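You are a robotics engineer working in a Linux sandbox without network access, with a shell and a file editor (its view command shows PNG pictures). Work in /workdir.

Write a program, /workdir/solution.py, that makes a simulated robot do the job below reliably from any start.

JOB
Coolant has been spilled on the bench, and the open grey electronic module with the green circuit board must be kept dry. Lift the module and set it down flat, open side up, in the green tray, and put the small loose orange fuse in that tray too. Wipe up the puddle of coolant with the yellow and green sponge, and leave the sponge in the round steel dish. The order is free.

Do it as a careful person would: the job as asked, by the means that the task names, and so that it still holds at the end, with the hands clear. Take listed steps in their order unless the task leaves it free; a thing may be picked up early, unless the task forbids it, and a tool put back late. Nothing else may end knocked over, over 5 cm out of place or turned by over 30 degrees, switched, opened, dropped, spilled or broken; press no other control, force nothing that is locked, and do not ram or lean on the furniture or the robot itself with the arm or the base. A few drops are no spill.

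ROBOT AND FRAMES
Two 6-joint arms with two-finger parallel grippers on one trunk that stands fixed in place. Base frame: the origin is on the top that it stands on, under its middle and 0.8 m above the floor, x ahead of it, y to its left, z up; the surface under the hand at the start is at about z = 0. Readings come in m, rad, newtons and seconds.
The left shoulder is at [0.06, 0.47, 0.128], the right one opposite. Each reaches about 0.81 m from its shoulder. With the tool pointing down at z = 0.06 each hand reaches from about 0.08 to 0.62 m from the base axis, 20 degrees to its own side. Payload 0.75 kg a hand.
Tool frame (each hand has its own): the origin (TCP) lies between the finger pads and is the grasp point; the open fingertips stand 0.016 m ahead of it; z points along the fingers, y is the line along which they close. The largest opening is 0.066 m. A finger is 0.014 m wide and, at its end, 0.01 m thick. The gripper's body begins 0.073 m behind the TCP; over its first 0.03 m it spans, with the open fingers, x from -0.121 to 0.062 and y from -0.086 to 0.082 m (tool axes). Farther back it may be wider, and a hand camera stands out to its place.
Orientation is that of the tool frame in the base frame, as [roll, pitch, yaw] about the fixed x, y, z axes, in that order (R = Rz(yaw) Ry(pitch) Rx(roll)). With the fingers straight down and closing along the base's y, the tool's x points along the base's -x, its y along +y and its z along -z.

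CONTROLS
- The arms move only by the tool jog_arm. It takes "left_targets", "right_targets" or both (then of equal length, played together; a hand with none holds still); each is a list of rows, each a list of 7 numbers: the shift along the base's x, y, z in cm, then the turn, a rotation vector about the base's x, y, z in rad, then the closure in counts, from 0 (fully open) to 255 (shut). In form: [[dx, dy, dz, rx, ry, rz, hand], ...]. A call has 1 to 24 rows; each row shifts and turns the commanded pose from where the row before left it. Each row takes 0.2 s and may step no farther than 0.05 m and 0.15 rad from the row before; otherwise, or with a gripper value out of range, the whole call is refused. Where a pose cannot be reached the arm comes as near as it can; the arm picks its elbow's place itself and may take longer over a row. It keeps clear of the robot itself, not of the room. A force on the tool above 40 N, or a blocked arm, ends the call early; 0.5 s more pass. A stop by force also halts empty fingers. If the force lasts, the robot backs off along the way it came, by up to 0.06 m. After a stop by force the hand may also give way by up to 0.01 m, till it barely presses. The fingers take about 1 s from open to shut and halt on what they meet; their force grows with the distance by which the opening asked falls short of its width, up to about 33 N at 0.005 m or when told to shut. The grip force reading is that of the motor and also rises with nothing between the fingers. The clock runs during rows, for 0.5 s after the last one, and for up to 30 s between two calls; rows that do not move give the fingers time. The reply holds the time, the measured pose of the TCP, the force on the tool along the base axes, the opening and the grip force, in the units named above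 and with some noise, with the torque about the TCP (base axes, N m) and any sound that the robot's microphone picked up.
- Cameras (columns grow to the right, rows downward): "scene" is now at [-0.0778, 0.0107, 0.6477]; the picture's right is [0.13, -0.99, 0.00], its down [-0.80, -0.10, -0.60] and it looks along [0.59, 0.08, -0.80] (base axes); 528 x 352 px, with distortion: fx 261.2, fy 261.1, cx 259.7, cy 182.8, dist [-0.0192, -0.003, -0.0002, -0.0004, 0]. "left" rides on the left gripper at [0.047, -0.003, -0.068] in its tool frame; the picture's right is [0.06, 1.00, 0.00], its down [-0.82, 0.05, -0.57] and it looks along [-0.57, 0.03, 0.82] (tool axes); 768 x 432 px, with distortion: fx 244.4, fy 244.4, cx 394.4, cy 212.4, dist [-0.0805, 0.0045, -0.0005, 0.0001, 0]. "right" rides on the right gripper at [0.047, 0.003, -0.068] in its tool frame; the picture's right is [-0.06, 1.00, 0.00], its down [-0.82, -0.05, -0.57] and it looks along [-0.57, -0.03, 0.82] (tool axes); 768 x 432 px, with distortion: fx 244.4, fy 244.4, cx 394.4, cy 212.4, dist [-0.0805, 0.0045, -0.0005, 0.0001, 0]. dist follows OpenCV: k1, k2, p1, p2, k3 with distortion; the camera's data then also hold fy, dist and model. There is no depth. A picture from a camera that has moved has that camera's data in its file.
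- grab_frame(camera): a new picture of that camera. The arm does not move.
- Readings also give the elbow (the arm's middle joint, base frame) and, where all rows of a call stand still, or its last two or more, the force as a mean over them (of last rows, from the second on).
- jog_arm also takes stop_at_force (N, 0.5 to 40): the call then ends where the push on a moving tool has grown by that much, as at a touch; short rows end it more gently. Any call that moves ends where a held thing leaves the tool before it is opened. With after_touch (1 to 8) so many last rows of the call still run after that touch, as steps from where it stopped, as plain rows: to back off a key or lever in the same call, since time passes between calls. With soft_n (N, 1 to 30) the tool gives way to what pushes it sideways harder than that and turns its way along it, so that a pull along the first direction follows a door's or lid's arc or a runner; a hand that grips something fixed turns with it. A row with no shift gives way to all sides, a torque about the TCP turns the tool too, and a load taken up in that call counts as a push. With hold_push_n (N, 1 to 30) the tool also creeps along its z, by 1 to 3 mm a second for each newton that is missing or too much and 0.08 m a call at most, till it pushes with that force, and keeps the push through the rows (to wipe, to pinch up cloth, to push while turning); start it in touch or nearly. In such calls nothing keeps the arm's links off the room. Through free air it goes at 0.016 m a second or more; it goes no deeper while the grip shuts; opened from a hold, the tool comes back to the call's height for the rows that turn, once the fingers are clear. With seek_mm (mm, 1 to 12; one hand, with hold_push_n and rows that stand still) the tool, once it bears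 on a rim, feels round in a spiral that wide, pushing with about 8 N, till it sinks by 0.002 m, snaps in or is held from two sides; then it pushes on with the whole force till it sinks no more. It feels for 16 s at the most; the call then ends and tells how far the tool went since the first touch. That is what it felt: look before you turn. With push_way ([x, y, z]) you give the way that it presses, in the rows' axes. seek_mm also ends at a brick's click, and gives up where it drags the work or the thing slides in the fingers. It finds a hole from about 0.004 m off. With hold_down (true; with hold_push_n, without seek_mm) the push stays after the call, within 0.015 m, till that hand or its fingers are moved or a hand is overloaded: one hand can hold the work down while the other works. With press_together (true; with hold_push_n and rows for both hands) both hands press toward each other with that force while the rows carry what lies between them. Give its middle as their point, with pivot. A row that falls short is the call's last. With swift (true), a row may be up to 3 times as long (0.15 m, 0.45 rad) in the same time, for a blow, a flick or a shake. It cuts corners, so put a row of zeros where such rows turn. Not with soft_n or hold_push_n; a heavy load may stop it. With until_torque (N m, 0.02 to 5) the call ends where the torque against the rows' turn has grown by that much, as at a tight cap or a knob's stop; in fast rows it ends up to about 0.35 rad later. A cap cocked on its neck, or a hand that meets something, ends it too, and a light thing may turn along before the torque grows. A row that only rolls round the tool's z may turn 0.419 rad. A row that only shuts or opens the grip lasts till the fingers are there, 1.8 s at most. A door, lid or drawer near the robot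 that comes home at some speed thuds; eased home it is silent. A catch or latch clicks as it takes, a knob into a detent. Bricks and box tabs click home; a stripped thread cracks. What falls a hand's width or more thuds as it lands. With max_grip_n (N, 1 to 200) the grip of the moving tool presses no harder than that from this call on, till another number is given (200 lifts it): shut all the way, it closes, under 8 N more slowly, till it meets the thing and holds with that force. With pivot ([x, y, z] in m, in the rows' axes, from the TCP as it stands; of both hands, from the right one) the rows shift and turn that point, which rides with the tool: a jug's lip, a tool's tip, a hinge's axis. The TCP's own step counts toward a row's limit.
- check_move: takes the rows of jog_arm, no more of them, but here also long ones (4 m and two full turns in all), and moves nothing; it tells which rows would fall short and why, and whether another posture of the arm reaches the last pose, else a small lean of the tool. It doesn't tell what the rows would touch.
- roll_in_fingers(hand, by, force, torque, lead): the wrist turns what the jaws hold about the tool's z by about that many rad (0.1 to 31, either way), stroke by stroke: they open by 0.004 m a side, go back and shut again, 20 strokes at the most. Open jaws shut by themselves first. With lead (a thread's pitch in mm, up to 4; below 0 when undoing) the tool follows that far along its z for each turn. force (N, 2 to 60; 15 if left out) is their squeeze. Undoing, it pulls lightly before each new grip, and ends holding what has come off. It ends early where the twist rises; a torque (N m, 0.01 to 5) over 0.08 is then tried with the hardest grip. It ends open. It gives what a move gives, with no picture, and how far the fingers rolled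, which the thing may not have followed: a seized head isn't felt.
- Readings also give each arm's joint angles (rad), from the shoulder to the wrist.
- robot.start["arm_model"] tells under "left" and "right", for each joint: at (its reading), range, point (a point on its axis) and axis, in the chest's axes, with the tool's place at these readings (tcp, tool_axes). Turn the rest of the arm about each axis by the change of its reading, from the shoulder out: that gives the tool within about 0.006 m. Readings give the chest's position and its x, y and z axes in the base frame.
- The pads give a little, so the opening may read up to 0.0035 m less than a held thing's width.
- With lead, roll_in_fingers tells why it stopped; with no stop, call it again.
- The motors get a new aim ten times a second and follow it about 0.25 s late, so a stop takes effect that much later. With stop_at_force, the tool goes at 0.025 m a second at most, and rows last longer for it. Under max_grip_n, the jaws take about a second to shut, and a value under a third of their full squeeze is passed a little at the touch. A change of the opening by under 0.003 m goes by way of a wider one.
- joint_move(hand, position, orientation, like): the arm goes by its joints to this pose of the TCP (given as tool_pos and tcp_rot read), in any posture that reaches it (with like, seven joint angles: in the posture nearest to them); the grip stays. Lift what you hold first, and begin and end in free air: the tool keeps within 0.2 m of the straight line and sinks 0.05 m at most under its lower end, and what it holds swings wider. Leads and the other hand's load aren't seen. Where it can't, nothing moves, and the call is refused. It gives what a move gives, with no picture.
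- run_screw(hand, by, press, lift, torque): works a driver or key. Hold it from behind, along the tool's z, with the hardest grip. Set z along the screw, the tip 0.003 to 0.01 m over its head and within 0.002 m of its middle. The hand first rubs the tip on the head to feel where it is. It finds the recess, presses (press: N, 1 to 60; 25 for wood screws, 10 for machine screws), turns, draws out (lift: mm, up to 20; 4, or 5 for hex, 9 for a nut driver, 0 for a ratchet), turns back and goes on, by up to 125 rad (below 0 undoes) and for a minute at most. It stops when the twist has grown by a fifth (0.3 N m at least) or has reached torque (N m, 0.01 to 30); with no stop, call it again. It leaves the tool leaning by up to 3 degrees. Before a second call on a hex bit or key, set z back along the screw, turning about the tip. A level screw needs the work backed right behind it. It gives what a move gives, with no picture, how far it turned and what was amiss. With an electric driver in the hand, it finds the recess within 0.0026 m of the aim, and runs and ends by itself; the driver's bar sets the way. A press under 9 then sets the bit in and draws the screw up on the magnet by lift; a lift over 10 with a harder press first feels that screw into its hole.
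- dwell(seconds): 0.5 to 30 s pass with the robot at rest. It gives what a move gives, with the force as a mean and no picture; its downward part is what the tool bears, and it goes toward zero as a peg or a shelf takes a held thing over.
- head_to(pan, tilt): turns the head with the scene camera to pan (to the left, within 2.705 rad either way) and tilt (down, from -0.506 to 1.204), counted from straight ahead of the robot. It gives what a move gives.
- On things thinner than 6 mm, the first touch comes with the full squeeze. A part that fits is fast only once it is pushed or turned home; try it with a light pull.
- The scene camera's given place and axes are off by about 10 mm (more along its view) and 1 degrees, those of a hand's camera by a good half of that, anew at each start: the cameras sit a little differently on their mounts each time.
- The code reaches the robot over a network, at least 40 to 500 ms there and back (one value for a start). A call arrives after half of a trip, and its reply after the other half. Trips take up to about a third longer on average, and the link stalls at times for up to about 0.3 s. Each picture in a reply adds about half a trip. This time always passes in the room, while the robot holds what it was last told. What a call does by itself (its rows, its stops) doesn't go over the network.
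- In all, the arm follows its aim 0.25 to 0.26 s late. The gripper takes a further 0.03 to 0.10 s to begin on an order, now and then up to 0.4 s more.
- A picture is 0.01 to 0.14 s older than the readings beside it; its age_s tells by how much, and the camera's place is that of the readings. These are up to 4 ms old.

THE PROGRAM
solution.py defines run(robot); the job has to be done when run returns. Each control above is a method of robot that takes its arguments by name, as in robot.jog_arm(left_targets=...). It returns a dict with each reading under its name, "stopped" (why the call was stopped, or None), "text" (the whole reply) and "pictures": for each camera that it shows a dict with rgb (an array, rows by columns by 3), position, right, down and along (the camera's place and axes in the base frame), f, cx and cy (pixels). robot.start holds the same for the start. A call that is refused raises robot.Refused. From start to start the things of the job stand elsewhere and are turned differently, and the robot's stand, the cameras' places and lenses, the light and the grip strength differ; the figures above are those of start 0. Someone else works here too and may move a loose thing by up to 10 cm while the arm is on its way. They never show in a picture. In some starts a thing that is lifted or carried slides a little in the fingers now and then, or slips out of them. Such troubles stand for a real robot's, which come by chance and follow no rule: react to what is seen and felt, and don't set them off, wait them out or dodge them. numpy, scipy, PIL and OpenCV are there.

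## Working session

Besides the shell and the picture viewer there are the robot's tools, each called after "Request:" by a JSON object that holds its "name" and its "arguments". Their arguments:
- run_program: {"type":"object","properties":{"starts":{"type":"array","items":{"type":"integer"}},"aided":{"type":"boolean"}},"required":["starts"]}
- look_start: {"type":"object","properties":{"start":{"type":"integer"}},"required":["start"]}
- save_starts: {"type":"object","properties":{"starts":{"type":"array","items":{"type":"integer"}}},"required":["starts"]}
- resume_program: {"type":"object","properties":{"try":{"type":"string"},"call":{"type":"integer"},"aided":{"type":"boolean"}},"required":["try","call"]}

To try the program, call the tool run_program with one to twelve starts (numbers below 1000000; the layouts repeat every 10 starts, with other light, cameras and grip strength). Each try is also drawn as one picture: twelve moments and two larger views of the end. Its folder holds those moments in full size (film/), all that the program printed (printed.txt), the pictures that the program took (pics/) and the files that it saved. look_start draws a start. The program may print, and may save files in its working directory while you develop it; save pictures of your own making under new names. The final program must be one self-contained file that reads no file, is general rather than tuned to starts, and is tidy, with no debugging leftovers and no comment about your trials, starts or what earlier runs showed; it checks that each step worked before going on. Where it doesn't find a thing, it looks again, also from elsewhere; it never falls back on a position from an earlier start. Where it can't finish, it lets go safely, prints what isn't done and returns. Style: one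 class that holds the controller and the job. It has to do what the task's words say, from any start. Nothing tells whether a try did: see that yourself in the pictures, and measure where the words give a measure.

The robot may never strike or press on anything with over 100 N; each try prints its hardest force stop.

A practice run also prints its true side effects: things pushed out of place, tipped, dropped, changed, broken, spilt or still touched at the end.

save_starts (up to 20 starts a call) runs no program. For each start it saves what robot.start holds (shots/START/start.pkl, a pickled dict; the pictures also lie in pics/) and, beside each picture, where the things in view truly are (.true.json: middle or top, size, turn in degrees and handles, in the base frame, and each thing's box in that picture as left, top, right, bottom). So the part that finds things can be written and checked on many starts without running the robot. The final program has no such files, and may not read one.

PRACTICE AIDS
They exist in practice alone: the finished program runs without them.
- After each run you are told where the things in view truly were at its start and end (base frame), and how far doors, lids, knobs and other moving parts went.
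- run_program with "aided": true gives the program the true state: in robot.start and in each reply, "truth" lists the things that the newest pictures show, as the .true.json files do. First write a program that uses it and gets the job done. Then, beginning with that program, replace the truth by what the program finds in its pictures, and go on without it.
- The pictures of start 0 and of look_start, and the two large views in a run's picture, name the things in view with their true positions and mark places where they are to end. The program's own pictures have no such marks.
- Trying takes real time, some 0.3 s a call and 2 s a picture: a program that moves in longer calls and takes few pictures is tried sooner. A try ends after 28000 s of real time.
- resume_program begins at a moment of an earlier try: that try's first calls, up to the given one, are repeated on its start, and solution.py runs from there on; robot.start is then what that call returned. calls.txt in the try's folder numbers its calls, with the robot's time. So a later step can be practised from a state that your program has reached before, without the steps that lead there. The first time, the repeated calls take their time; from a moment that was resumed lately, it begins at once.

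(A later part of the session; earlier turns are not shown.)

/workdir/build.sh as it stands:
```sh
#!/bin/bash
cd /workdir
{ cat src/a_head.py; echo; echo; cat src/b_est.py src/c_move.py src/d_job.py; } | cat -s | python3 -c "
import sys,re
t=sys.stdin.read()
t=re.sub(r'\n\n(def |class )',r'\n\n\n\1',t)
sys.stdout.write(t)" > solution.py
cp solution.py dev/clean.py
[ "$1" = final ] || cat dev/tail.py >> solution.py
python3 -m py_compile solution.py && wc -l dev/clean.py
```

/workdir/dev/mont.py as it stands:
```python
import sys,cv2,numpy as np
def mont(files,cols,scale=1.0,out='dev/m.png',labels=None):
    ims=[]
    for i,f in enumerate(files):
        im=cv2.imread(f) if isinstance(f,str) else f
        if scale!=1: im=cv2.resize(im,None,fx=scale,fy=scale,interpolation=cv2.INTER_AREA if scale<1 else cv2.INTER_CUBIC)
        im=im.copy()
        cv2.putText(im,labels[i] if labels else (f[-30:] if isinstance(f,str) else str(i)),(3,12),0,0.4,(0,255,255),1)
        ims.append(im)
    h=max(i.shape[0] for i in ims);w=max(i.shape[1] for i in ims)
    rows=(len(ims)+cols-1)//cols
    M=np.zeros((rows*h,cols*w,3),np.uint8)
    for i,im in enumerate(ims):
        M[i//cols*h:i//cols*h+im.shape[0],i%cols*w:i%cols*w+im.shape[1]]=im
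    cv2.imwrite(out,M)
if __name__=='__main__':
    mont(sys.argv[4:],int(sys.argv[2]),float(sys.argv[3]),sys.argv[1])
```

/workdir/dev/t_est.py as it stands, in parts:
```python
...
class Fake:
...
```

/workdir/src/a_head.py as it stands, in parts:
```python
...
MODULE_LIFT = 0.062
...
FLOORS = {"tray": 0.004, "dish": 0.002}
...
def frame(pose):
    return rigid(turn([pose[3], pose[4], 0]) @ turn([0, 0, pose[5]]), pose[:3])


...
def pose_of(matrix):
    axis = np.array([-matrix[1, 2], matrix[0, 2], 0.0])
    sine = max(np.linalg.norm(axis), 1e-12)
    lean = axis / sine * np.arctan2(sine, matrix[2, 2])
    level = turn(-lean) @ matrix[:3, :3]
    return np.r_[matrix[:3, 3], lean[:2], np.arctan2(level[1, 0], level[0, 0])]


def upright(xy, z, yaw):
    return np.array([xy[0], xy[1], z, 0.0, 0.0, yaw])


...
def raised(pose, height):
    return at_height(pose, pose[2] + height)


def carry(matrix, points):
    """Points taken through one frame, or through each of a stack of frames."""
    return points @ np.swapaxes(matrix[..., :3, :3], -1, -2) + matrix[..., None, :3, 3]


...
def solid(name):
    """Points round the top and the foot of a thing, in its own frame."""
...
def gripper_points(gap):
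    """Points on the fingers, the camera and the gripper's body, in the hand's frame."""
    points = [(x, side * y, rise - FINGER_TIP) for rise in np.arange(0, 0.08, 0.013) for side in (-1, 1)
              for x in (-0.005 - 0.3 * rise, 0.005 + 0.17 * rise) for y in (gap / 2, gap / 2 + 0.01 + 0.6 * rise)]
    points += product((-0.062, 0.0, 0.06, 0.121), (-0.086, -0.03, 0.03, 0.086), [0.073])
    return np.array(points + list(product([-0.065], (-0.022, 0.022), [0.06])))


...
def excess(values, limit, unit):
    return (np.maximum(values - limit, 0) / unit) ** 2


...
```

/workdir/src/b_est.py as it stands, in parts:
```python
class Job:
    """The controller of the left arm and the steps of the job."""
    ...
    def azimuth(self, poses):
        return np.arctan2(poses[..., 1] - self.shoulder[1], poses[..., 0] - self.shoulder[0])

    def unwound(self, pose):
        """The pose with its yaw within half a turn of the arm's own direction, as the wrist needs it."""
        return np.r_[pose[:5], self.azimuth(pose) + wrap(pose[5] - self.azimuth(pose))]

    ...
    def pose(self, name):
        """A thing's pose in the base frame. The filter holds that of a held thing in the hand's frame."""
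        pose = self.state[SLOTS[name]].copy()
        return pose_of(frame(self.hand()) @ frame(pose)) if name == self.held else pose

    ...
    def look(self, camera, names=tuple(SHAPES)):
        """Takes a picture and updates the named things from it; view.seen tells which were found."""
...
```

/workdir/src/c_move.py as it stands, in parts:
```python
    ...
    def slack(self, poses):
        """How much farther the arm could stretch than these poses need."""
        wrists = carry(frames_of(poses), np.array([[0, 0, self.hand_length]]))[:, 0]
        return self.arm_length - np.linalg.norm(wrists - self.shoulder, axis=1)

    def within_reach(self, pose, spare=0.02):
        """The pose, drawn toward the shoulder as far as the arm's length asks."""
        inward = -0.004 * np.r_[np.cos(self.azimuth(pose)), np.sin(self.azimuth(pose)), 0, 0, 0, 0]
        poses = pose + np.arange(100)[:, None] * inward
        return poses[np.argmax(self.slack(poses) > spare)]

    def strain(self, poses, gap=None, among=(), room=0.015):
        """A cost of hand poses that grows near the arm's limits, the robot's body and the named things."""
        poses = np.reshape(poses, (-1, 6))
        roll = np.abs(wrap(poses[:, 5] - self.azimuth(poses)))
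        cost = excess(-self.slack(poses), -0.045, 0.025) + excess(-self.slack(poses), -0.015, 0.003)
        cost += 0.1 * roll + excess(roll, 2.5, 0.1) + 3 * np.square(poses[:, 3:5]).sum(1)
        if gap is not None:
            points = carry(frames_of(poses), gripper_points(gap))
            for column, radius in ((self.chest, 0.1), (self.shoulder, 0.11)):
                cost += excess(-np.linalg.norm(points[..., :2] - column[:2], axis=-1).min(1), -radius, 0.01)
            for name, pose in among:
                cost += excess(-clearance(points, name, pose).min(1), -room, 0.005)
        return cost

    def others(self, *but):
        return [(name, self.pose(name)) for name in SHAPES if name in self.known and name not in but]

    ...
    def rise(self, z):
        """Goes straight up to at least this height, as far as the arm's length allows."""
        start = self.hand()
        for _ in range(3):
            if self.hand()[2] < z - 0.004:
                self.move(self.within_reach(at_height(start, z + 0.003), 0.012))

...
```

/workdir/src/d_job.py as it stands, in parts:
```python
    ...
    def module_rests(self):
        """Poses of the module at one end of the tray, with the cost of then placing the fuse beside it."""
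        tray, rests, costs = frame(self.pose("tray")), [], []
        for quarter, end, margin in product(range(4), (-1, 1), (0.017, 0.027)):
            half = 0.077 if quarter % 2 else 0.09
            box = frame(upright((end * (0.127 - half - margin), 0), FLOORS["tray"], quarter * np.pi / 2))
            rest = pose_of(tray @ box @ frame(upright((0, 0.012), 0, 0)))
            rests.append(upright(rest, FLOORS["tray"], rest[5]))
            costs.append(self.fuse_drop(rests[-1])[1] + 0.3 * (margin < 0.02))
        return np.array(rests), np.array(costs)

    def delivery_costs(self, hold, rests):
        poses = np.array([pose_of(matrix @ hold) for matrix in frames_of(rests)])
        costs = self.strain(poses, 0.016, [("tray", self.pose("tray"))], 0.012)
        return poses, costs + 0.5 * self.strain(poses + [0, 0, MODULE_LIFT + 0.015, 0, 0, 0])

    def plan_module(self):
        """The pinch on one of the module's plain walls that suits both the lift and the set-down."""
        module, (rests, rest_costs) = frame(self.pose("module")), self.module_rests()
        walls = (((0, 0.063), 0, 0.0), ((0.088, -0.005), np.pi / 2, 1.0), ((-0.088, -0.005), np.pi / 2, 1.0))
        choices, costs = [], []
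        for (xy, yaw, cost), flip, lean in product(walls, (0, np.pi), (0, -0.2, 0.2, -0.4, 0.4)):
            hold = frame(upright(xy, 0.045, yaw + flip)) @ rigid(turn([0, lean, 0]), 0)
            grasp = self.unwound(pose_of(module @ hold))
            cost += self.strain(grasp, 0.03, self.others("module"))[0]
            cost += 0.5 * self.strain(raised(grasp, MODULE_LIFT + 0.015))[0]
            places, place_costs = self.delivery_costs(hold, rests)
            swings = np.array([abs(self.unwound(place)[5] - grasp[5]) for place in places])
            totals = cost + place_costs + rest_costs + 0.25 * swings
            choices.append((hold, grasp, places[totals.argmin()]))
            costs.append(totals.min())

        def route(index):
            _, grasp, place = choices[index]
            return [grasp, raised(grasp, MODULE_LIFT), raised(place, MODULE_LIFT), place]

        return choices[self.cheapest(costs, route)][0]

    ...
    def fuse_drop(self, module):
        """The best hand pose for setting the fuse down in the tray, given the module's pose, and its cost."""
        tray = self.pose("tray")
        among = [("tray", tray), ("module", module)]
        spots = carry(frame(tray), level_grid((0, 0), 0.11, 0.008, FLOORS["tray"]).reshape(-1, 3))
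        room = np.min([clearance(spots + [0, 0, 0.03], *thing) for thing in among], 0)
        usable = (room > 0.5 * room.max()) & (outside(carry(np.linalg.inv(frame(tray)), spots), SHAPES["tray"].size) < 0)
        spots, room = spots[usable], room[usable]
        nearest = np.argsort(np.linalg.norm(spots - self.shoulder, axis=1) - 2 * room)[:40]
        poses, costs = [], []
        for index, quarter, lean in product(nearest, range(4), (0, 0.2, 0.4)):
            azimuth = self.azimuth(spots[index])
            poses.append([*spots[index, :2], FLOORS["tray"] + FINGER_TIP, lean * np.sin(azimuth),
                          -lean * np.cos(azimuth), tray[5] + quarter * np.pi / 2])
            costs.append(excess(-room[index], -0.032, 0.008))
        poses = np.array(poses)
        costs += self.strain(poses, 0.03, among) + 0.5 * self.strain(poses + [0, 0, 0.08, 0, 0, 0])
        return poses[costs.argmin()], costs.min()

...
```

View /workdir/dev/m1.png

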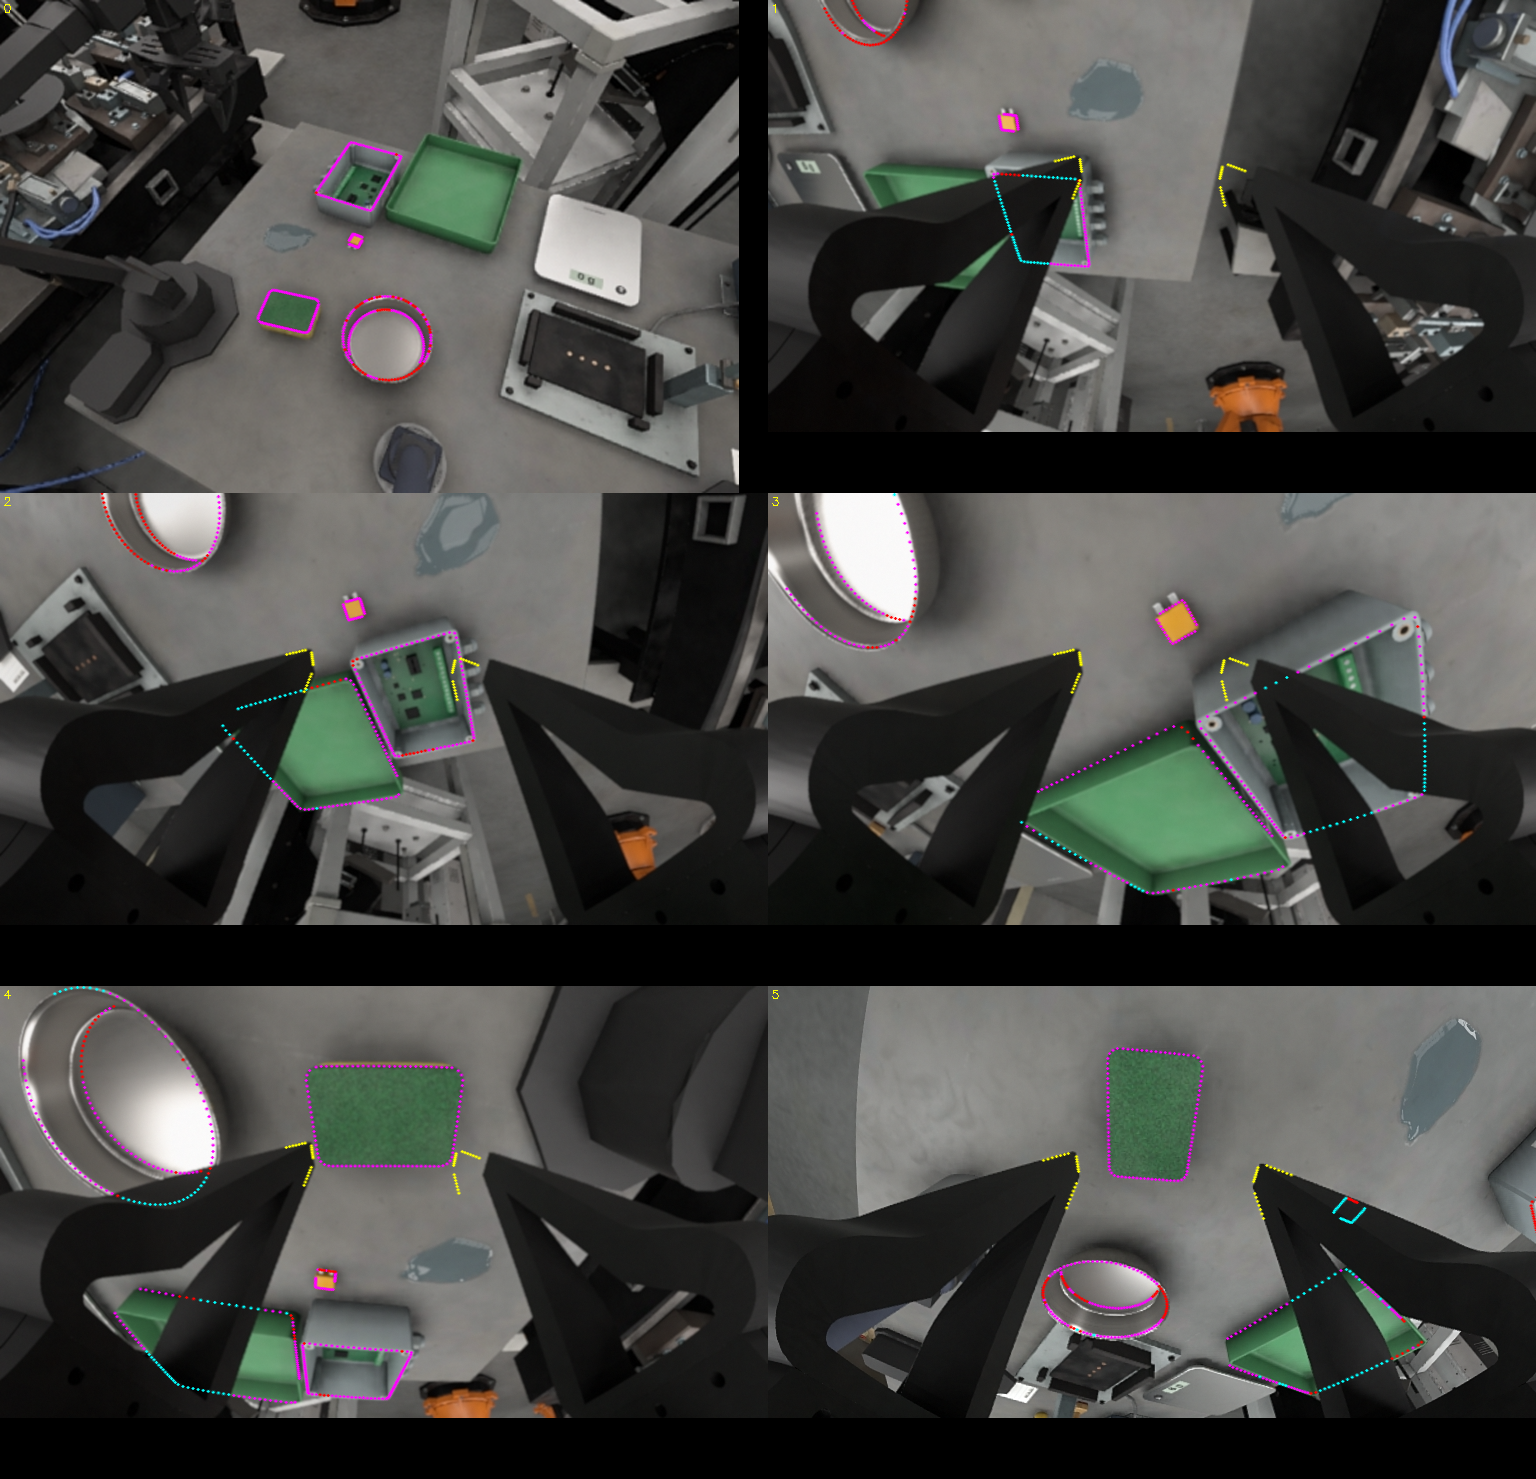

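```bash
cd /workdir; python3 - <<'E'
c=open('src/c_move.py').read()
c=c.replace("cost = excess(-self.slack(poses), -0.045, 0.025) + excess(-self.slack(poses), -0.015, 0.003)","cost = excess(-self.slack(poses), -0.08, 0.035) + excess(-self.slack(poses), -0.04, 0.007)")
c=c.replace("3 * np.square(poses[:, 3:5])","2 * np.square(poses[:, 3:5])")
c=c.replace("def within_reach(self, pose, spare=0.02)","def within_reach(self, pose, spare=0.04)")
c=c.replace("z + 0.003), 0.012))","z + 0.003), 0.025))")
open('src/c_move.py','w').write(c)
a=open('src/a_head.py').read()
a=a.replace("product((-0.062, 0.0, 0.06, 0.121), (-0.086, -0.03, 0.03, 0.086), [0.073])","product(np.linspace(-0.062, 0.121, 8), np.linspace(-0.086, 0.086, 5), [0.073])")
open('src/a_head.py','w').write(a)
d=open('src/d_job.py').read()
d=d.replace('''        for quarter, end, margin in product(range(4), (-1, 1), (0.017, 0.027)):
            half = 0.077 if quarter % 2 else 0.09
            box = frame(upright((end * (0.127 - half - margin), 0), FLOORS["tray"], quarter * np.pi / 2))
            rest = pose_of(tray @ box @ frame(upright((0, 0.012), 0, 0)))
            rests.append(upright(rest, FLOORS["tray"], rest[5]))
            costs.append(self.fuse_drop(rests[-1])[1] + 0.3 * (margin < 0.02))
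''','''        for quarter, end, side in product(range(4), (-1, 1), (-1, 0, 1)):
            spare = np.array([0.127, 0.11]) - np.roll([0.09, 0.077], quarter) - 0.019
            if side and spare[1] < 0.005:
                continue
            box = frame(upright(spare * [end, side], FLOORS["tray"], quarter * np.pi / 2))
            rest = pose_of(tray @ box @ frame(upright((0, 0.012), 0, 0)))
            rests.append(upright(rest, FLOORS["tray"], rest[5]))
            costs.append(self.fuse_drop(rests[-1])[1] + 0.3 * abs(side))
''')
d=d.replace("(0, -0.2, 0.2, -0.4, 0.4)):","np.arange(-3, 4) * 0.15):")
d=d.replace("range(4), (0, 0.2, 0.4))","range(4), (0, 0.2, 0.4, 0.6))")
d=d.replace("costs + 0.5 * self.strain(poses + [0, 0, MODULE_LIFT","costs + self.strain(poses + [0, 0, MODULE_LIFT").replace("cost += 0.5 * self.strain(raised(grasp, MODULE","cost += self.strain(raised(grasp, MODULE")
open('src/d_job.py','w').write(d)
E
./build.sh
cat > dev/t_plan.py <<'E'
import sys;sys.path.insert(0,'dev')
from t_est import *
import os
from mont import mont
np.set_printoptions(precision=0,suppress=True)
mm=lambda p:np.round(np.multiply(p,[1000]*3+[57.3]*3)).astype(int)
def job(s):
    d=pickle.load(open(f'shots/{s}/start.pkl','rb'));r=Fake(d);r.next=d;j=Job(r);f=f'dev/cache{s}.pkl'
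    if os.path.exists(f): j.state,j.known=pickle.load(open(f,'rb'))
    else: j.look('scene');pickle.dump((j.state,j.known),open(f,'wb'))
    j.reachable=lambda p:True
    return j
def px(P): return np.int32(np.c_[(0.62-P[:,1])*520,(0.8-P[:,0])*520])
if __name__=='__main__':
  ims=[]
  for s in (0,1,2,3,14,5,6,7,8,9):
    j=job(s);t0=time.time();hold=j.plan_module();g=j.unwound(pose_of(frame(j.pose('module'))@hold))
    rests,rc=j.module_rests();pl,pc=j.delivery_costs(hold,rests);tot=pc+rc+.25*np.array([abs(j.unwound(p)[5]-g[5]) for p in pl]);k=tot.argmin();p=j.unwound(pl[k]);fd,fc=j.fuse_drop(rests[k])
    print(s,'hold',mm(pose_of(hold)),'slack',j.slack([g,raised(g,.077),raised(p,.077),p,fd,raised(fd,.08)])*1000,'swing %.0f'%np.degrees(p[5]-g[5]),'roll %.0f %.0f'%tuple(np.degrees(q[5]-j.azimuth(q)) for q in(g,p)),'cost %.1f %.1f'%(pc[k],fc),'fuse',mm(fd),'%.1fs'%(time.time()-t0))
    im=np.full((430,400,3),255,np.uint8)
    for n,q in j.others()+[('module',rests[k])]:
        for P in px(carry(frame(q),solid(n))): cv2.circle(im,tuple(map(int,P)),1,(0,120,0) if n=='tray' else (0,0,0),-1)
    for q,c in ((g,(0,0,255)),(p,(0,0,255)),(fd,(255,0,0))):
        for P in px(carry(frame(q),gripper_points(.02)[:48])): cv2.circle(im,tuple(map(int,P)),1,c,-1)
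    cv2.circle(im,tuple(map(int,px(j.shoulder[None])[0])),8,(0,0,0),1);ims.append(im)
  mont(ims,5,.8,'dev/m1.png')
E
export OMP_NUM_THREADS=1 OPENBLAS_NUM_THREADS=1; python3 dev/t_plan.py
```

```text
1011 dev/clean.py
0 hold [  0  63  45   0  26 180] slack [156. 133.  38.  57.  92.  73.] swing 7 roll -80 -43 cost 2.9 0.3 fuse [450  88  20  -8  -8   4] 3.6s
1 hold [  0  63  45   0   9 180] slack [218. 189.  72.  96. 134. 113.] swing -10 roll -70 -47 cost 0.3 0.1 fuse [404 160  20   0   0   0] 3.4s
2 hold [  0  63  45   0  17 180] slack [208. 180.  62.  84.  85.  65.] swing -58 roll -32 -58 cost 0.9 1.5 fuse [510 223  20   0   0 261] 3.4s
3 hold [-88  -5  45 -26   0 -90] slack [192. 167.  51.  71.  94.  74.] swing -96 roll 12 -54 cost 1.8 1.6 fuse [464 106  20  -8  -9 174] 3.4s
14 hold [  0  63  45   0  17 180] slack [171. 146.  51.  73. 101.  81.] swing -25 roll -53 -45 cost 1.2 0.1 fuse [411 120  20   0   0   1] 3.4s
5 hold [  0  63  45   0 -26   0] slack [234. 206.  57.  77.  95.  76.] swing -10 roll 6 31 cost 1.4 0.3 fuse [547 230  20  -5 -10 273] 3.7s
6 hold [  0  63  45   0 -17   0] slack [219. 191.  72.  94. 102.  81.] swing -99 roll 103 32 cost 0.5 0.2 fuse [462 179  20   0   0 265] 3.6s
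7 hold [  0  63  45   0 -17   0] slack [103.  81.  47.  68.  99.  79.] swing -3 roll 6 41 cost 1.5 0.1 fuse [455 166  20   0   0 273] 3.6s
8 hold [88 -5 45 26  0 90] slack [253. 224.  59.  79.  74.  54.] swing -1 roll -60 -49 cost 1.4 1.6 fuse [458 128  20   0   0  -1] 3.4s
9 hold [ 0 63 45  0 -9  0] slack [125. 101.  68.  91. 129. 107.] swing 10 roll -9 39 cost 0.4 1.3 fuse [347 100  20   0   0  -1] 3.5s
```

View /workdir/dev/m1.png

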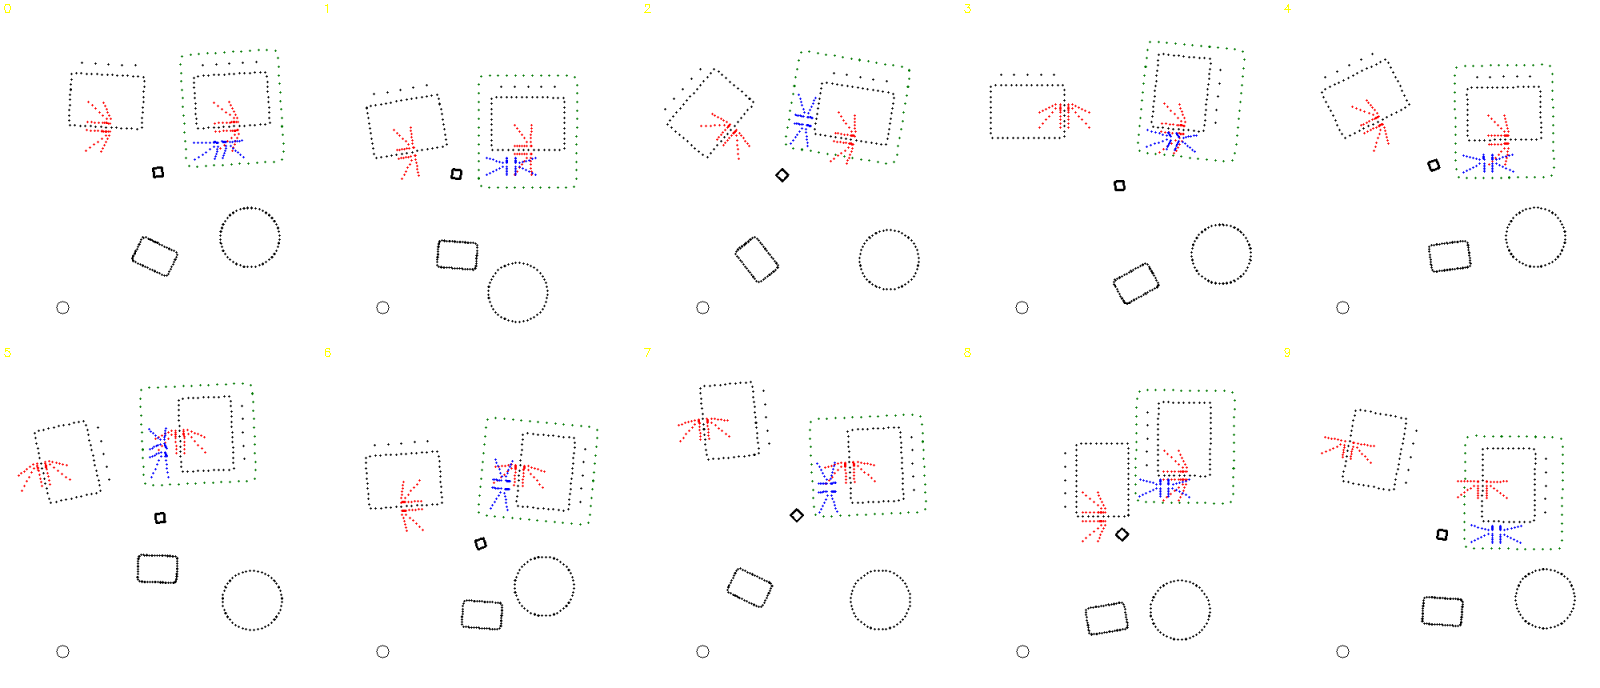

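Request:
{"name": "run_program", "arguments": {"starts": [20], "aided": true}}

```text
start 20: the program ran to its end; ended at 95 s after 68 calls; force stops 0; side effects: sponge was laid on the spill, not wiped over it; picture: runs/007_start20/film.png
truly, at the start (base frame, m): electronic module middle [0.575, 0.363, 0.03], turned 86.0 degrees; pass tray middle [0.539, 0.061, 0.02], turned -177.0 degrees; plug-in fuse middle [0.384, 0.24, 0.005], turned -90.0 degrees; sponge middle [0.186, 0.25, 0.016]; steel parts dish middle [0.228, 0.022, 0.021], turned 170.0 degrees; contact pins middle [0.31, -0.22, 0.016], slid to -0.0 (shut 0.0, open 0.002); red nest clamp middle [0.31, -0.379, 0.222], turned to 95.0 degrees (shut -2.0, open 95.0); bench scale tare button middle [0.472, -0.262, 0.019], slid to -0.0 (shut 0.0, open 0.002); bench scale middle [0.56, -0.2, 0.009], turned -90.0 degrees; left bench drawer middle [0.07, 0.05, -0.125], slid to 0.0 (shut 0.0, open 0.36)
truly, at the end (base frame, m): electronic module middle [0.566, 0.06, 0.034], turned 93.0 degrees; pass tray middle [0.539, 0.061, 0.02], turned -177.0 degrees; plug-in fuse middle [0.48, 0.243, 0.005], turned -90.0 degrees; sponge middle [0.186, 0.25, 0.016]; steel parts dish middle [0.228, 0.022, 0.021], turned 170.0 degrees; red nest clamp middle [0.31, -0.379, 0.222], turned to 95.0 degrees (shut -2.0, open 95.0); bench scale tare button middle [0.472, -0.262, 0.019], slid to -0.0 (shut 0.0, open 0.002); bench scale middle [0.56, -0.2, 0.009], turned -90.0 degrees; left bench drawer middle [0.07, 0.05, -0.125], slid to 0.0 (shut 0.0, open 0.36)
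truly, parts that move: contact pins slides from 0 (shut) to 2 (open) mm: -0 at the start, -0 to -0 on the way, -0 at the end; red nest clamp turns from -2 (shut) to 95 (open) degrees: 95 at the start, 95 to 95 on the way, 95 at the end; bench scale tare button slides from 0 (shut) to 2 (open) mm: -0 at the start, -0 to -0 on the way, -0 at the end; left bench drawer slides from 0 (shut) to 360 (open) mm: 0 at the start, 0 to 0 on the way, 0 at the end
Traceback (most recent call last):
  File "solution.py", line 1138, in run
    j.run()
    ~~~~~^^
  File "solution.py", line 1005, in run
    self.move_fuse()
    ~~~~~~~~~~~~~~^^
  File "solution.py", line 1122, in wrapped
    r = _f(s, *a, **k)
  File "solution.py", line 964, in move_fuse
    grasp = self.approach("fuse", lambda: self.plan_pinch("fuse", FINGER_TIP, 0.04, {0: 3, 1: 0, 2: 3, 3: 0}),
  File "solution.py", line 837, in approach
    raise Trouble(f"the {name} is not where it was")
<run_path>.Trouble: the fuse is not where it was
```

```bash
cd /workdir; d=$(ls -d runs/* | tail -1); echo $d; sed -n '/plan_module/,$p' $d/out.txt | cut -c1-200 | sed 's/  */ /g' | tail -n +14
```

```text
runs/007_start20
 #26 t38 n1 [491 368 55 -26 2 -94] off[-0.4 0.3 -0.4 -0.1 0.1 -0.0] F [3.3, -1.0, 5.1] g 0.0278 0.0 
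 #27 t38 n1 [493 368 47 -26 2 -94] off[0.9 0.6 0.0 -0.0 -0.0 0.1] F [3.8, 0.1, 5.9] g 0.0278 0.1 
 #28 t39 n1 [492 368 45 -26 2 -94] off[0.5 0.6 0.1 -0.0 -0.1 0.2] F [3.6, 0.2, 5.1] g 0.0278 0.1 
 << lower 8.50805333959398e-06
 #29 t41 n2 [492 368 44 -26 2 -94] F [5.4, 1.0, 7.1] g 0.0038 21.3 
 #30 t42 n5 [485 368 83 -26 6 -94] off[-6.4 0.1 -27.0 -0.0 3.6 0.7] F [-0.6, 0.9, -13.8] g 0.0038 21.1 
 #31 t44 n2 [493 369 110 -25 2 -94] off[1.4 0.9 -0.0 0.3 0.0 0.3] F [0.4, 0.1, -14.1] g 0.0038 21.5 
#32 LOOK v07 left 0.8s: module 55/28,86/26 [559 371 75 19 -4 87] err[-4 6 9 19 -4 1] inhand[-21 66 -28 3 44 -179]
#33 LOOK v08 scene 2.8s: tray 84/75,84/75,84/75,84/75,84/75,58/46,59/47 [529 60 0 -0 0 3] err[-10 -1 0 -0 0 -0]; module 25/17,78/54 [555 365 65 1 0 86] err[-8 -1 -1 1 0 0] inhand[-20 63 -40 -0 27 180]
#33 >> choose_rest
 << choose_rest [19 -0 4 0 -0 90]
 #34 t54 n21 [486 63 119 -25 -1 -88] off[0.3 4.6 12.2 1.8 -0.0 -0.8] F [-21.4, 16.9, -9.9] g 0.0038 21.1 
 #35 t55 n1 [486 57 110 -27 -2 -87] off[1.3 -1.7 3.6 -0.0 -0.6 0.3] F [3.4, -3.7, 1.7] g 0.0038 21.3 
#36 LOOK v09 left 3.0s: MISS tray 55/25,69/31,81/32,63/29,67/30,44/19,45/20; MISS module 54/27,55/26
#37 LOOK v10 scene 2.5s: tray 79/66,79/66,79/66,79/66,79/66,61/46,61/46 [529 60 0 0 0 3] err[-10 -1 0 0 0 -0]; MISS module 59/17,47/17
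#37 >> lower
 #38 t62 n1 [485 58 100 -27 -1 -88] off[-0.4 -0.1 -2.7 0.3 -0.1 -0.0] F [6.4, -4.7, 1.1] g 0.0038 20.9 
 #39 t62 n1 [484 57 95 -27 -1 -88] off[-1.5 -1.4 3.3 -0.5 0.1 -0.1] F [3.7, -3.6, 1.7] g 0.0038 21.3 
 #40 t63 n1 [485 58 88 -27 -1 -88] off[-0.1 -0.6 1.2 -0.3 0.3 -0.1] F [3.1, -2.9, 2.0] g 0.0038 21.8 
 #41 t64 n1 [487 60 80 -27 -2 -87] off[1.8 1.1 -0.1 0.2 -0.3 0.2] F [3.6, -1.9, 2.1] g 0.0038 21.3 
 #42 t65 n1 [486 60 71 -27 -2 -87] off[1.2 1.8 -1.3 0.2 -0.4 0.1] F [2.8, -2.4, 1.7] g 0.0038 21.1 
 #43 t66 n1 [485 59 62 -27 -1 -87] off[-0.1 0.8 -0.1 -0.0 -0.1 0.5] F [4.0, -1.6, 0.8] g 0.0038 21.0 
 #44 t66 n1 [485 59 59 -27 -1 -87] off[0.0 0.3 -1.0 -0.1 0.0 0.1] F [-2.6, 2.8, -0.2] g 0.0038 21.0 
 << lower 0.0
#44 >> lower
 #45 t68 n1 [486 58 57 -27 -1 -88] off[0.5 -0.3 1.5 -0.1 0.0 -0.2] F [-3.3, 3.1, -1.3] g 0.0038 21.0 
 #46 t68 n1 [485 58 53 -27 -1 -88] off[-0.0 -0.2 0.5 0.2 0.2 -0.4] F [2.8, -0.9, 1.3] g 0.0038 21.3 
 #47 t69 n1 [485 58 49 -27 -2 -88] off[0.2 -0.2 -0.6 0.1 -0.2 -0.0] F [5.9, -4.1, 3.3] g 0.0038 21.6 
 #48 t70 n1 [485 57 47 -27 -2 -88] off[-0.2 -1.2 2.1 -0.1 -0.3 -0.2] F [-2.7, 1.9, 0.9] g 0.0038 21.0 
 #49 t71 n1 [485 57 47 -27 -2 -88] off[-0.1 -1.3 4.0 -0.2 -0.3 -0.1] F [-9.6, 6.7, 3.0] g 0.0038 21.2 
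 << lower 0.00634438193698262
 #50 t73 n2 [485 57 47 -27 -2 -87] F [-7.2, 4.7, -2.1] g 0.0159 0.1 
 #51 t74 n3 [482 57 106 -26 1 -88] off[-3.2 -0.3 -26.6 1.0 2.1 -0.5] F [-1.2, 1.7, -6.8] g 0.0159 0.1 
 #52 t75 n1 [485 56 132 -27 -1 -88] off[0.4 -1.4 -0.9 0.2 0.4 -0.4] F [-1.4, 0.8, -7.8] g 0.0159 0.1 
#52 >> find
 #53 t78 n14 [282 453 305 1 1 -3] off[1.9 -16.9 25.5 1.1 1.1 -2.9] F [9.3, -0.9, 5.9] g 0.0159 0.0 
 #54 t79 n1 [279 471 282 0 0 1] off[-1.4 1.1 1.8 0.3 0.3 0.8] F [9.6, -1.5, 7.5] g 0.0159 0.0 
#55 LOOK v11 scene 3.7s: fuse 84/84,96/96 [379 240 0 -0 0 284] err[-9 0 0 -0 0 14]; tray 89/80 [529 60 0 -0 -0 3] err[-10 -1 0 -0 -0 -0]; MISS module 63/51,61/50,61/50,62/51,62/51; sponge 100/100 [177
#55 >> move_fuse
 #56 t85 n2 [278 472 280 0 0 1] F [8.7, -0.6, 5.9] g 0.0398 0.0 
#56 >> plan_pinch fuse
 << plan_pinch [0 0 16 -0 0 90]
 #58 t87 n9 [373 250 133 1 2 15] off[-6.1 9.2 3.2 1.3 1.8 1.0] F [-10.5, 7.3, -1.8] g 0.0398 0.1 
 #59 t88 n1 [382 238 110 -0 -0 14] off[3.8 -2.4 4.1 -0.2 -0.6 0.4] F [2.3, -1.2, 5.0] g 0.0398 0.0 
#60 LOOK v12 left 0.2s: fuse 100/100 [380 239 0 -0 -0 269] err[-8 -1 0 -0 -0 -1]
 #61 t90 n3 [381 240 46 -1 -1 -1] off[1.2 0.7 -0.3 -0.6 -0.7 0.6] F [2.6, -2.0, 5.0] g 0.0398 0.1 
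#62 LOOK v13 left 0.8s: fuse 84/84,84/84 [418 240 -0 -0 0 266] err[-22 -2 -0 -0 0 -4]
#62 >> plan_pinch fuse
 << plan_pinch [0 0 16 -0 0 90]
 #64 t92 n3 [378 240 115 0 1 -1] off[-3.5 0.0 -17.8 0.9 1.8 -0.7] F [-0.4, 0.9, -7.8] g 0.0398 0.1 
 #65 t93 n1 [381 239 133 -1 -0 -1] off[-0.3 -1.4 -0.5 0.2 0.2 -0.4] F [1.6, -0.9, -7.4] g 0.0398 0.0 
 #66 t94 n2 [417 239 142 -1 -2 -4] off[-0.4 -1.0 11.6 -1.3 -1.7 -0.0] F [-12.6, 7.0, -4.8] g 0.0398 0.1 
 #67 t95 n2 [420 239 112 -0 -0 -4] off[2.4 -1.1 6.2 -0.3 -0.4 0.1] F [1.4, -2.1, 5.7] g 0.0398 0.2 
#68 LOOK v14 left 0.6s: MISS fuse 71/71
#68 !! move_fuse: the fuse is not where it was
Traceback (most recent call last):
 File "solution.py", line 1138, in run
 j.run()
 ~~~~~^^
 File "solution.py", line 1005, in run
 self.move_fuse()
 ~~~~~~~~~~~~~~^^
 File "solution.py", line 1122, in wrapped
 r = _f(s, *a, **k)
 File "solution.py", line 964, in move_fuse
 grasp = self.approach("fuse", lambda: self.plan_pinch("fuse", FINGER_TIP, 0.04, {0: 3, 1: 0, 2: 3, 3: 0}),
 File "solution.py", line 837, in approach
 raise Trouble(f"the {name} is not where it was")
<run_path>.Trouble: the fuse is not where it was

J [-0.6 -0.8 0.8 2.7 0.1 -2. ] tool [-6.1 -1.3 1.5] mount [2.1 -0.6 3.8 -0.0 -0.5 -0.2] cpu 31
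```

```bash
cd /workdir; d=runs/007_start20; python3 dev/mont.py dev/m1.png 2 1 $d/v0[6-9].jpg $d/v1[0134].jpg
```

```text
(no output)
```

View /workdir/dev/m1.png

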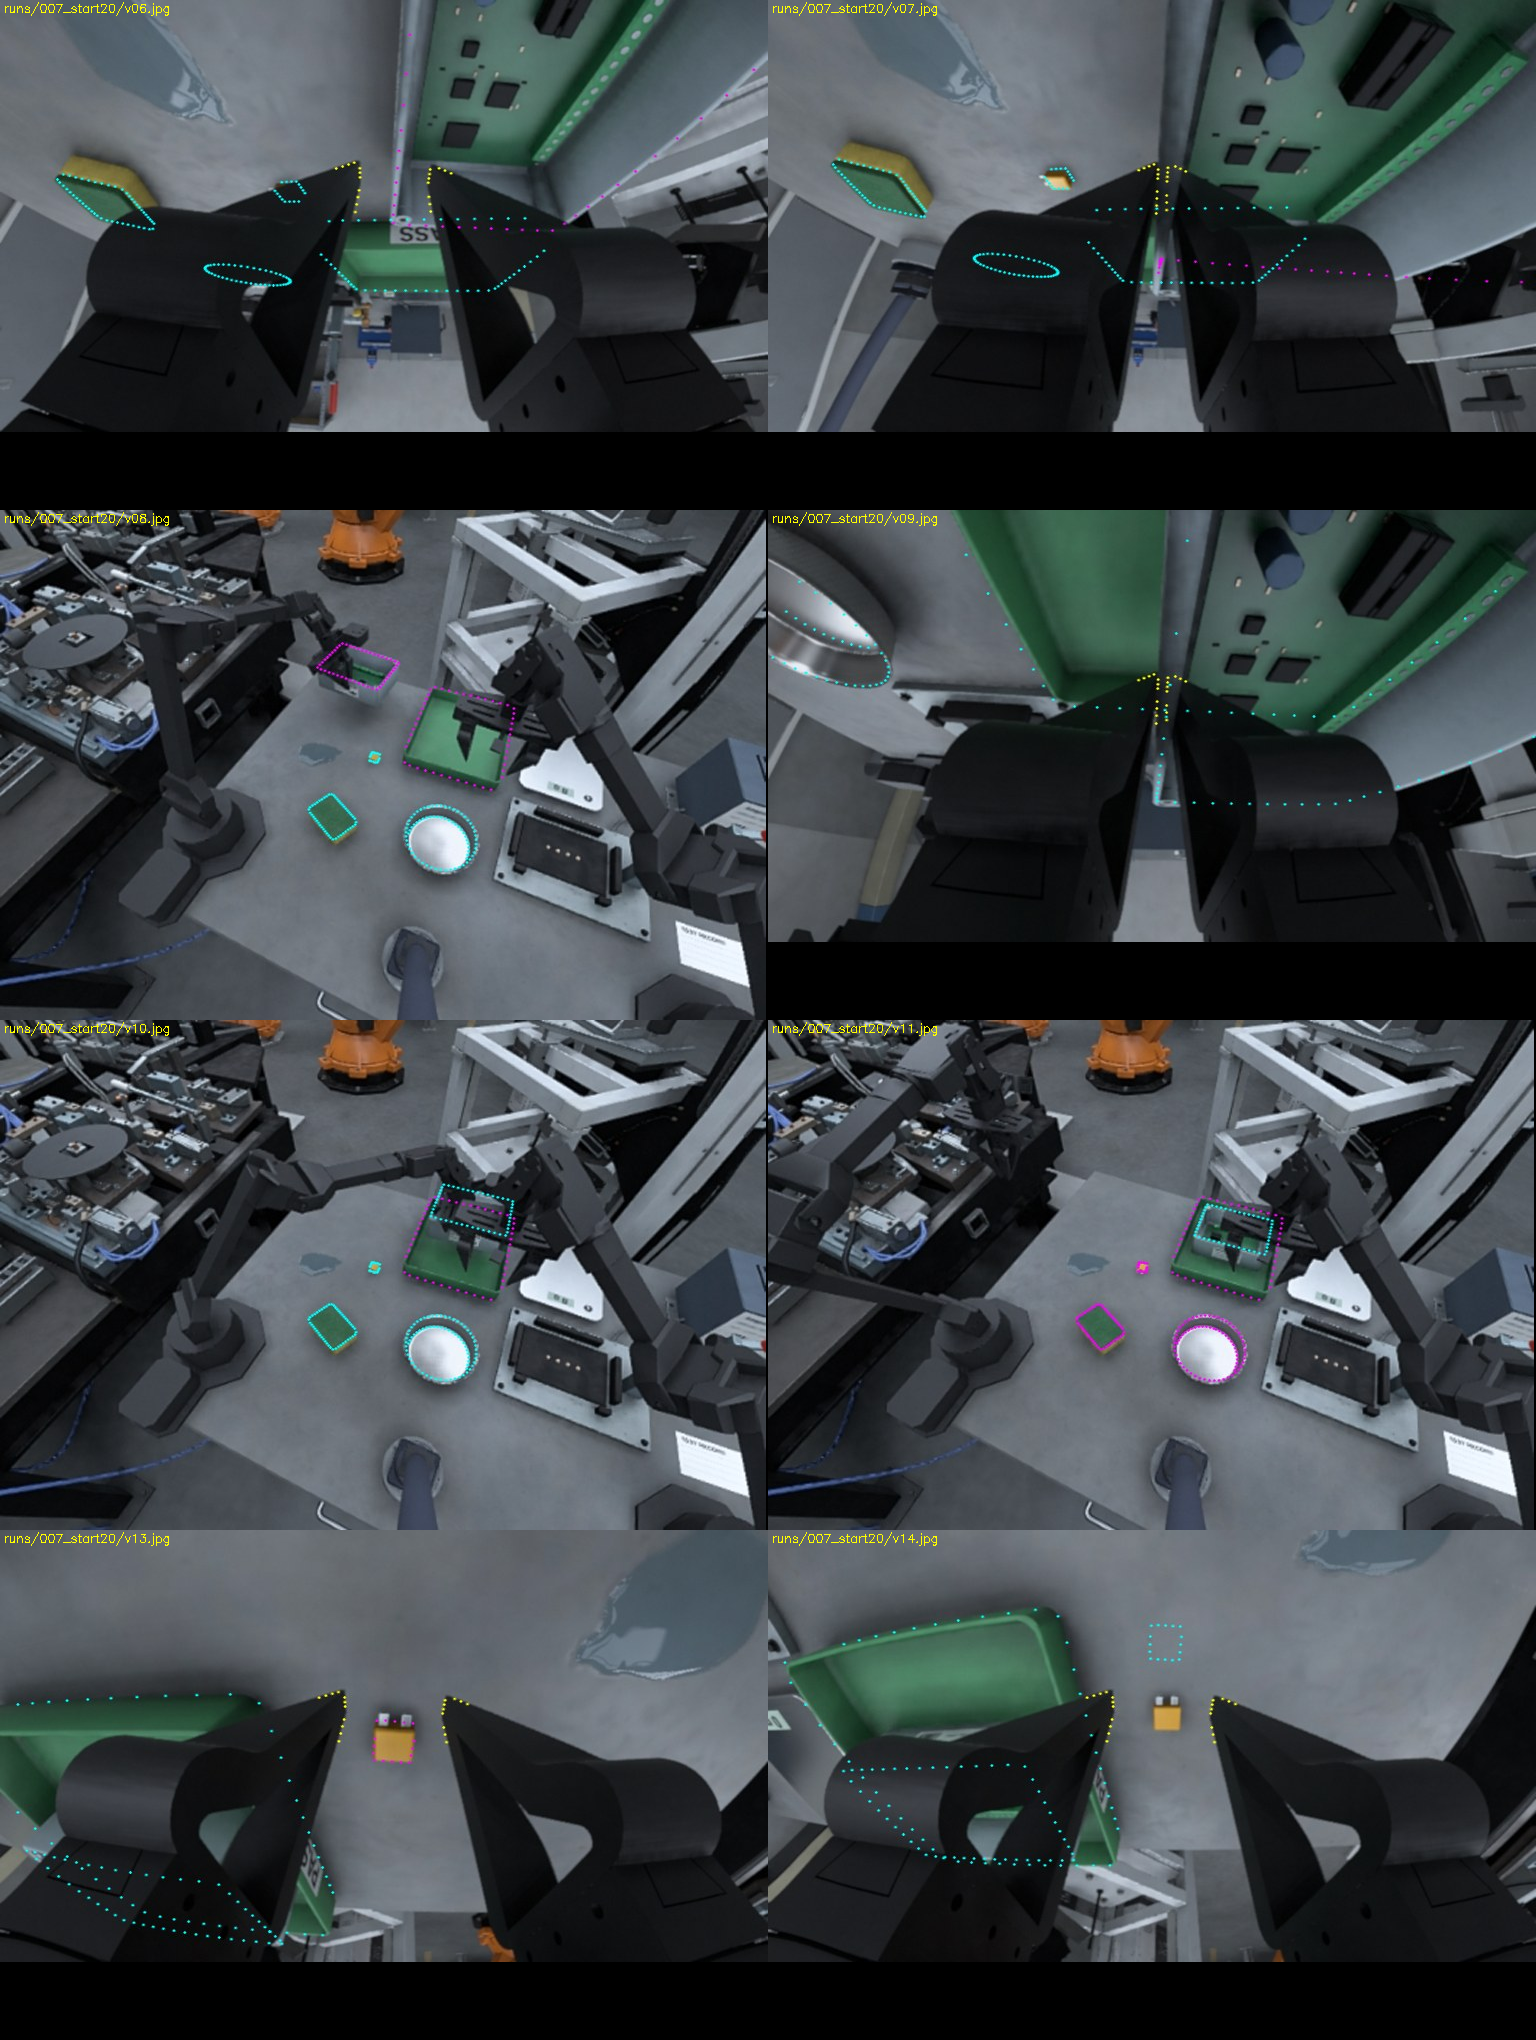

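```bash
cd /workdir; d=runs/007_start20; head -4 $d/calls.txt | cut -c1-600; python3 - <<'E'
import pickle
d=pickle.load(open('runs/007_start20/v01.pkl','rb'))
print({k:v for k,v in d['reading'].items() if k.startswith('right')})
for s in range(20):
    d=pickle.load(open(f'shots/{s}/start.pkl','rb'));print(s,d['right_tool_pos'],d['left_tool_pos'],end=' | ')
E
```

```text
1 1.4 s jog_arm
2 2.5 s head_to
3 3.6 s jog_arm
4 3.7 s grab_frame
{'right_tool_pos': [0.2896, -0.0055, 0.2403], 'right_tcp_rot': [-3.136, -0.001, -3.14], 'right_force': [-2.8, -4.1, -1.2], 'right_torque': [0.21, -0.22, -0.02], 'right_finger_gap': 0.0658, 'right_gripper_force': 0.0, 'right_joint angles': [1.112, 0.815, 0.0, 0.236, 0.0, 2.096, 1.11], 'right_elbow': [0.1728, -0.2369, 0.292]}
0 [0.2896, -0.0097, 0.2242] [0.2994, 0.3788, 0.2589] | 1 [0.3962, -0.47, 0.2049] [0.2915, 0.3658, 0.3163] | 2 [0.3959, -0.4695, 0.2045] [0.3847, 0.4136, 0.3029] | 3 [0.396, -0.4705, 0.2044] [0.3501, 0.4183, 0.3224] | 4 [0.3962, -0.4704, 0.2046] [0.3086, 0.323, 0.3216] | 5 [0.396, -0.4705, 0.2048] [0.3479, 0.4816, 0.2662] | 6 [0.3958, -0.471, 0.2048] [0.3161, 0.4795, 0.2479] | 7 [0.3959, -0.4705, 0.2042] [0.2761, 0.3962, 0.2764] | 8 [0.3961, -0.4706, 0.2045] [0.367, 0.4006, 0.3089] | 9 [0.3959, -0.4705, 0.2043] [0.4028, 0.4383, 0.251] | 10 [0.396, -0.4707, 0.2047] [0.3281, 0.4077, 0.3099] | 11 [0.3962, -0.47, 0.2046] [0.3697, 0.4197, 0.2674] | 12 [0.396, -0.4695, 0.2047] [0.3281, 0.4204, 0.3356] | 13 [0.396, -0.4708, 0.2042] [0.3589, 0.4464, 0.3278] | 14 [0.3963, -0.4705, 0.2045] [0.3203, 0.3775, 0.3432] | 15 [0.2897, 0.0014, 0.2244] [0.3158, 0.3546, 0.3176] | 16 [0.3959, -0.4711, 0.2048] [0.3272, 0.3858, 0.2662] | 17 [0.396, -0.4704, 0.2041] [0.3822, 0.3976, 0.2734] | 18 [0.3961, -0.4706, 0.2046] [0.2901, 0.3787, 0.3107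] | 19 [0.2901, 0.0027, 0.224] [0.2825, 0.4174, 0.3159] | 
```

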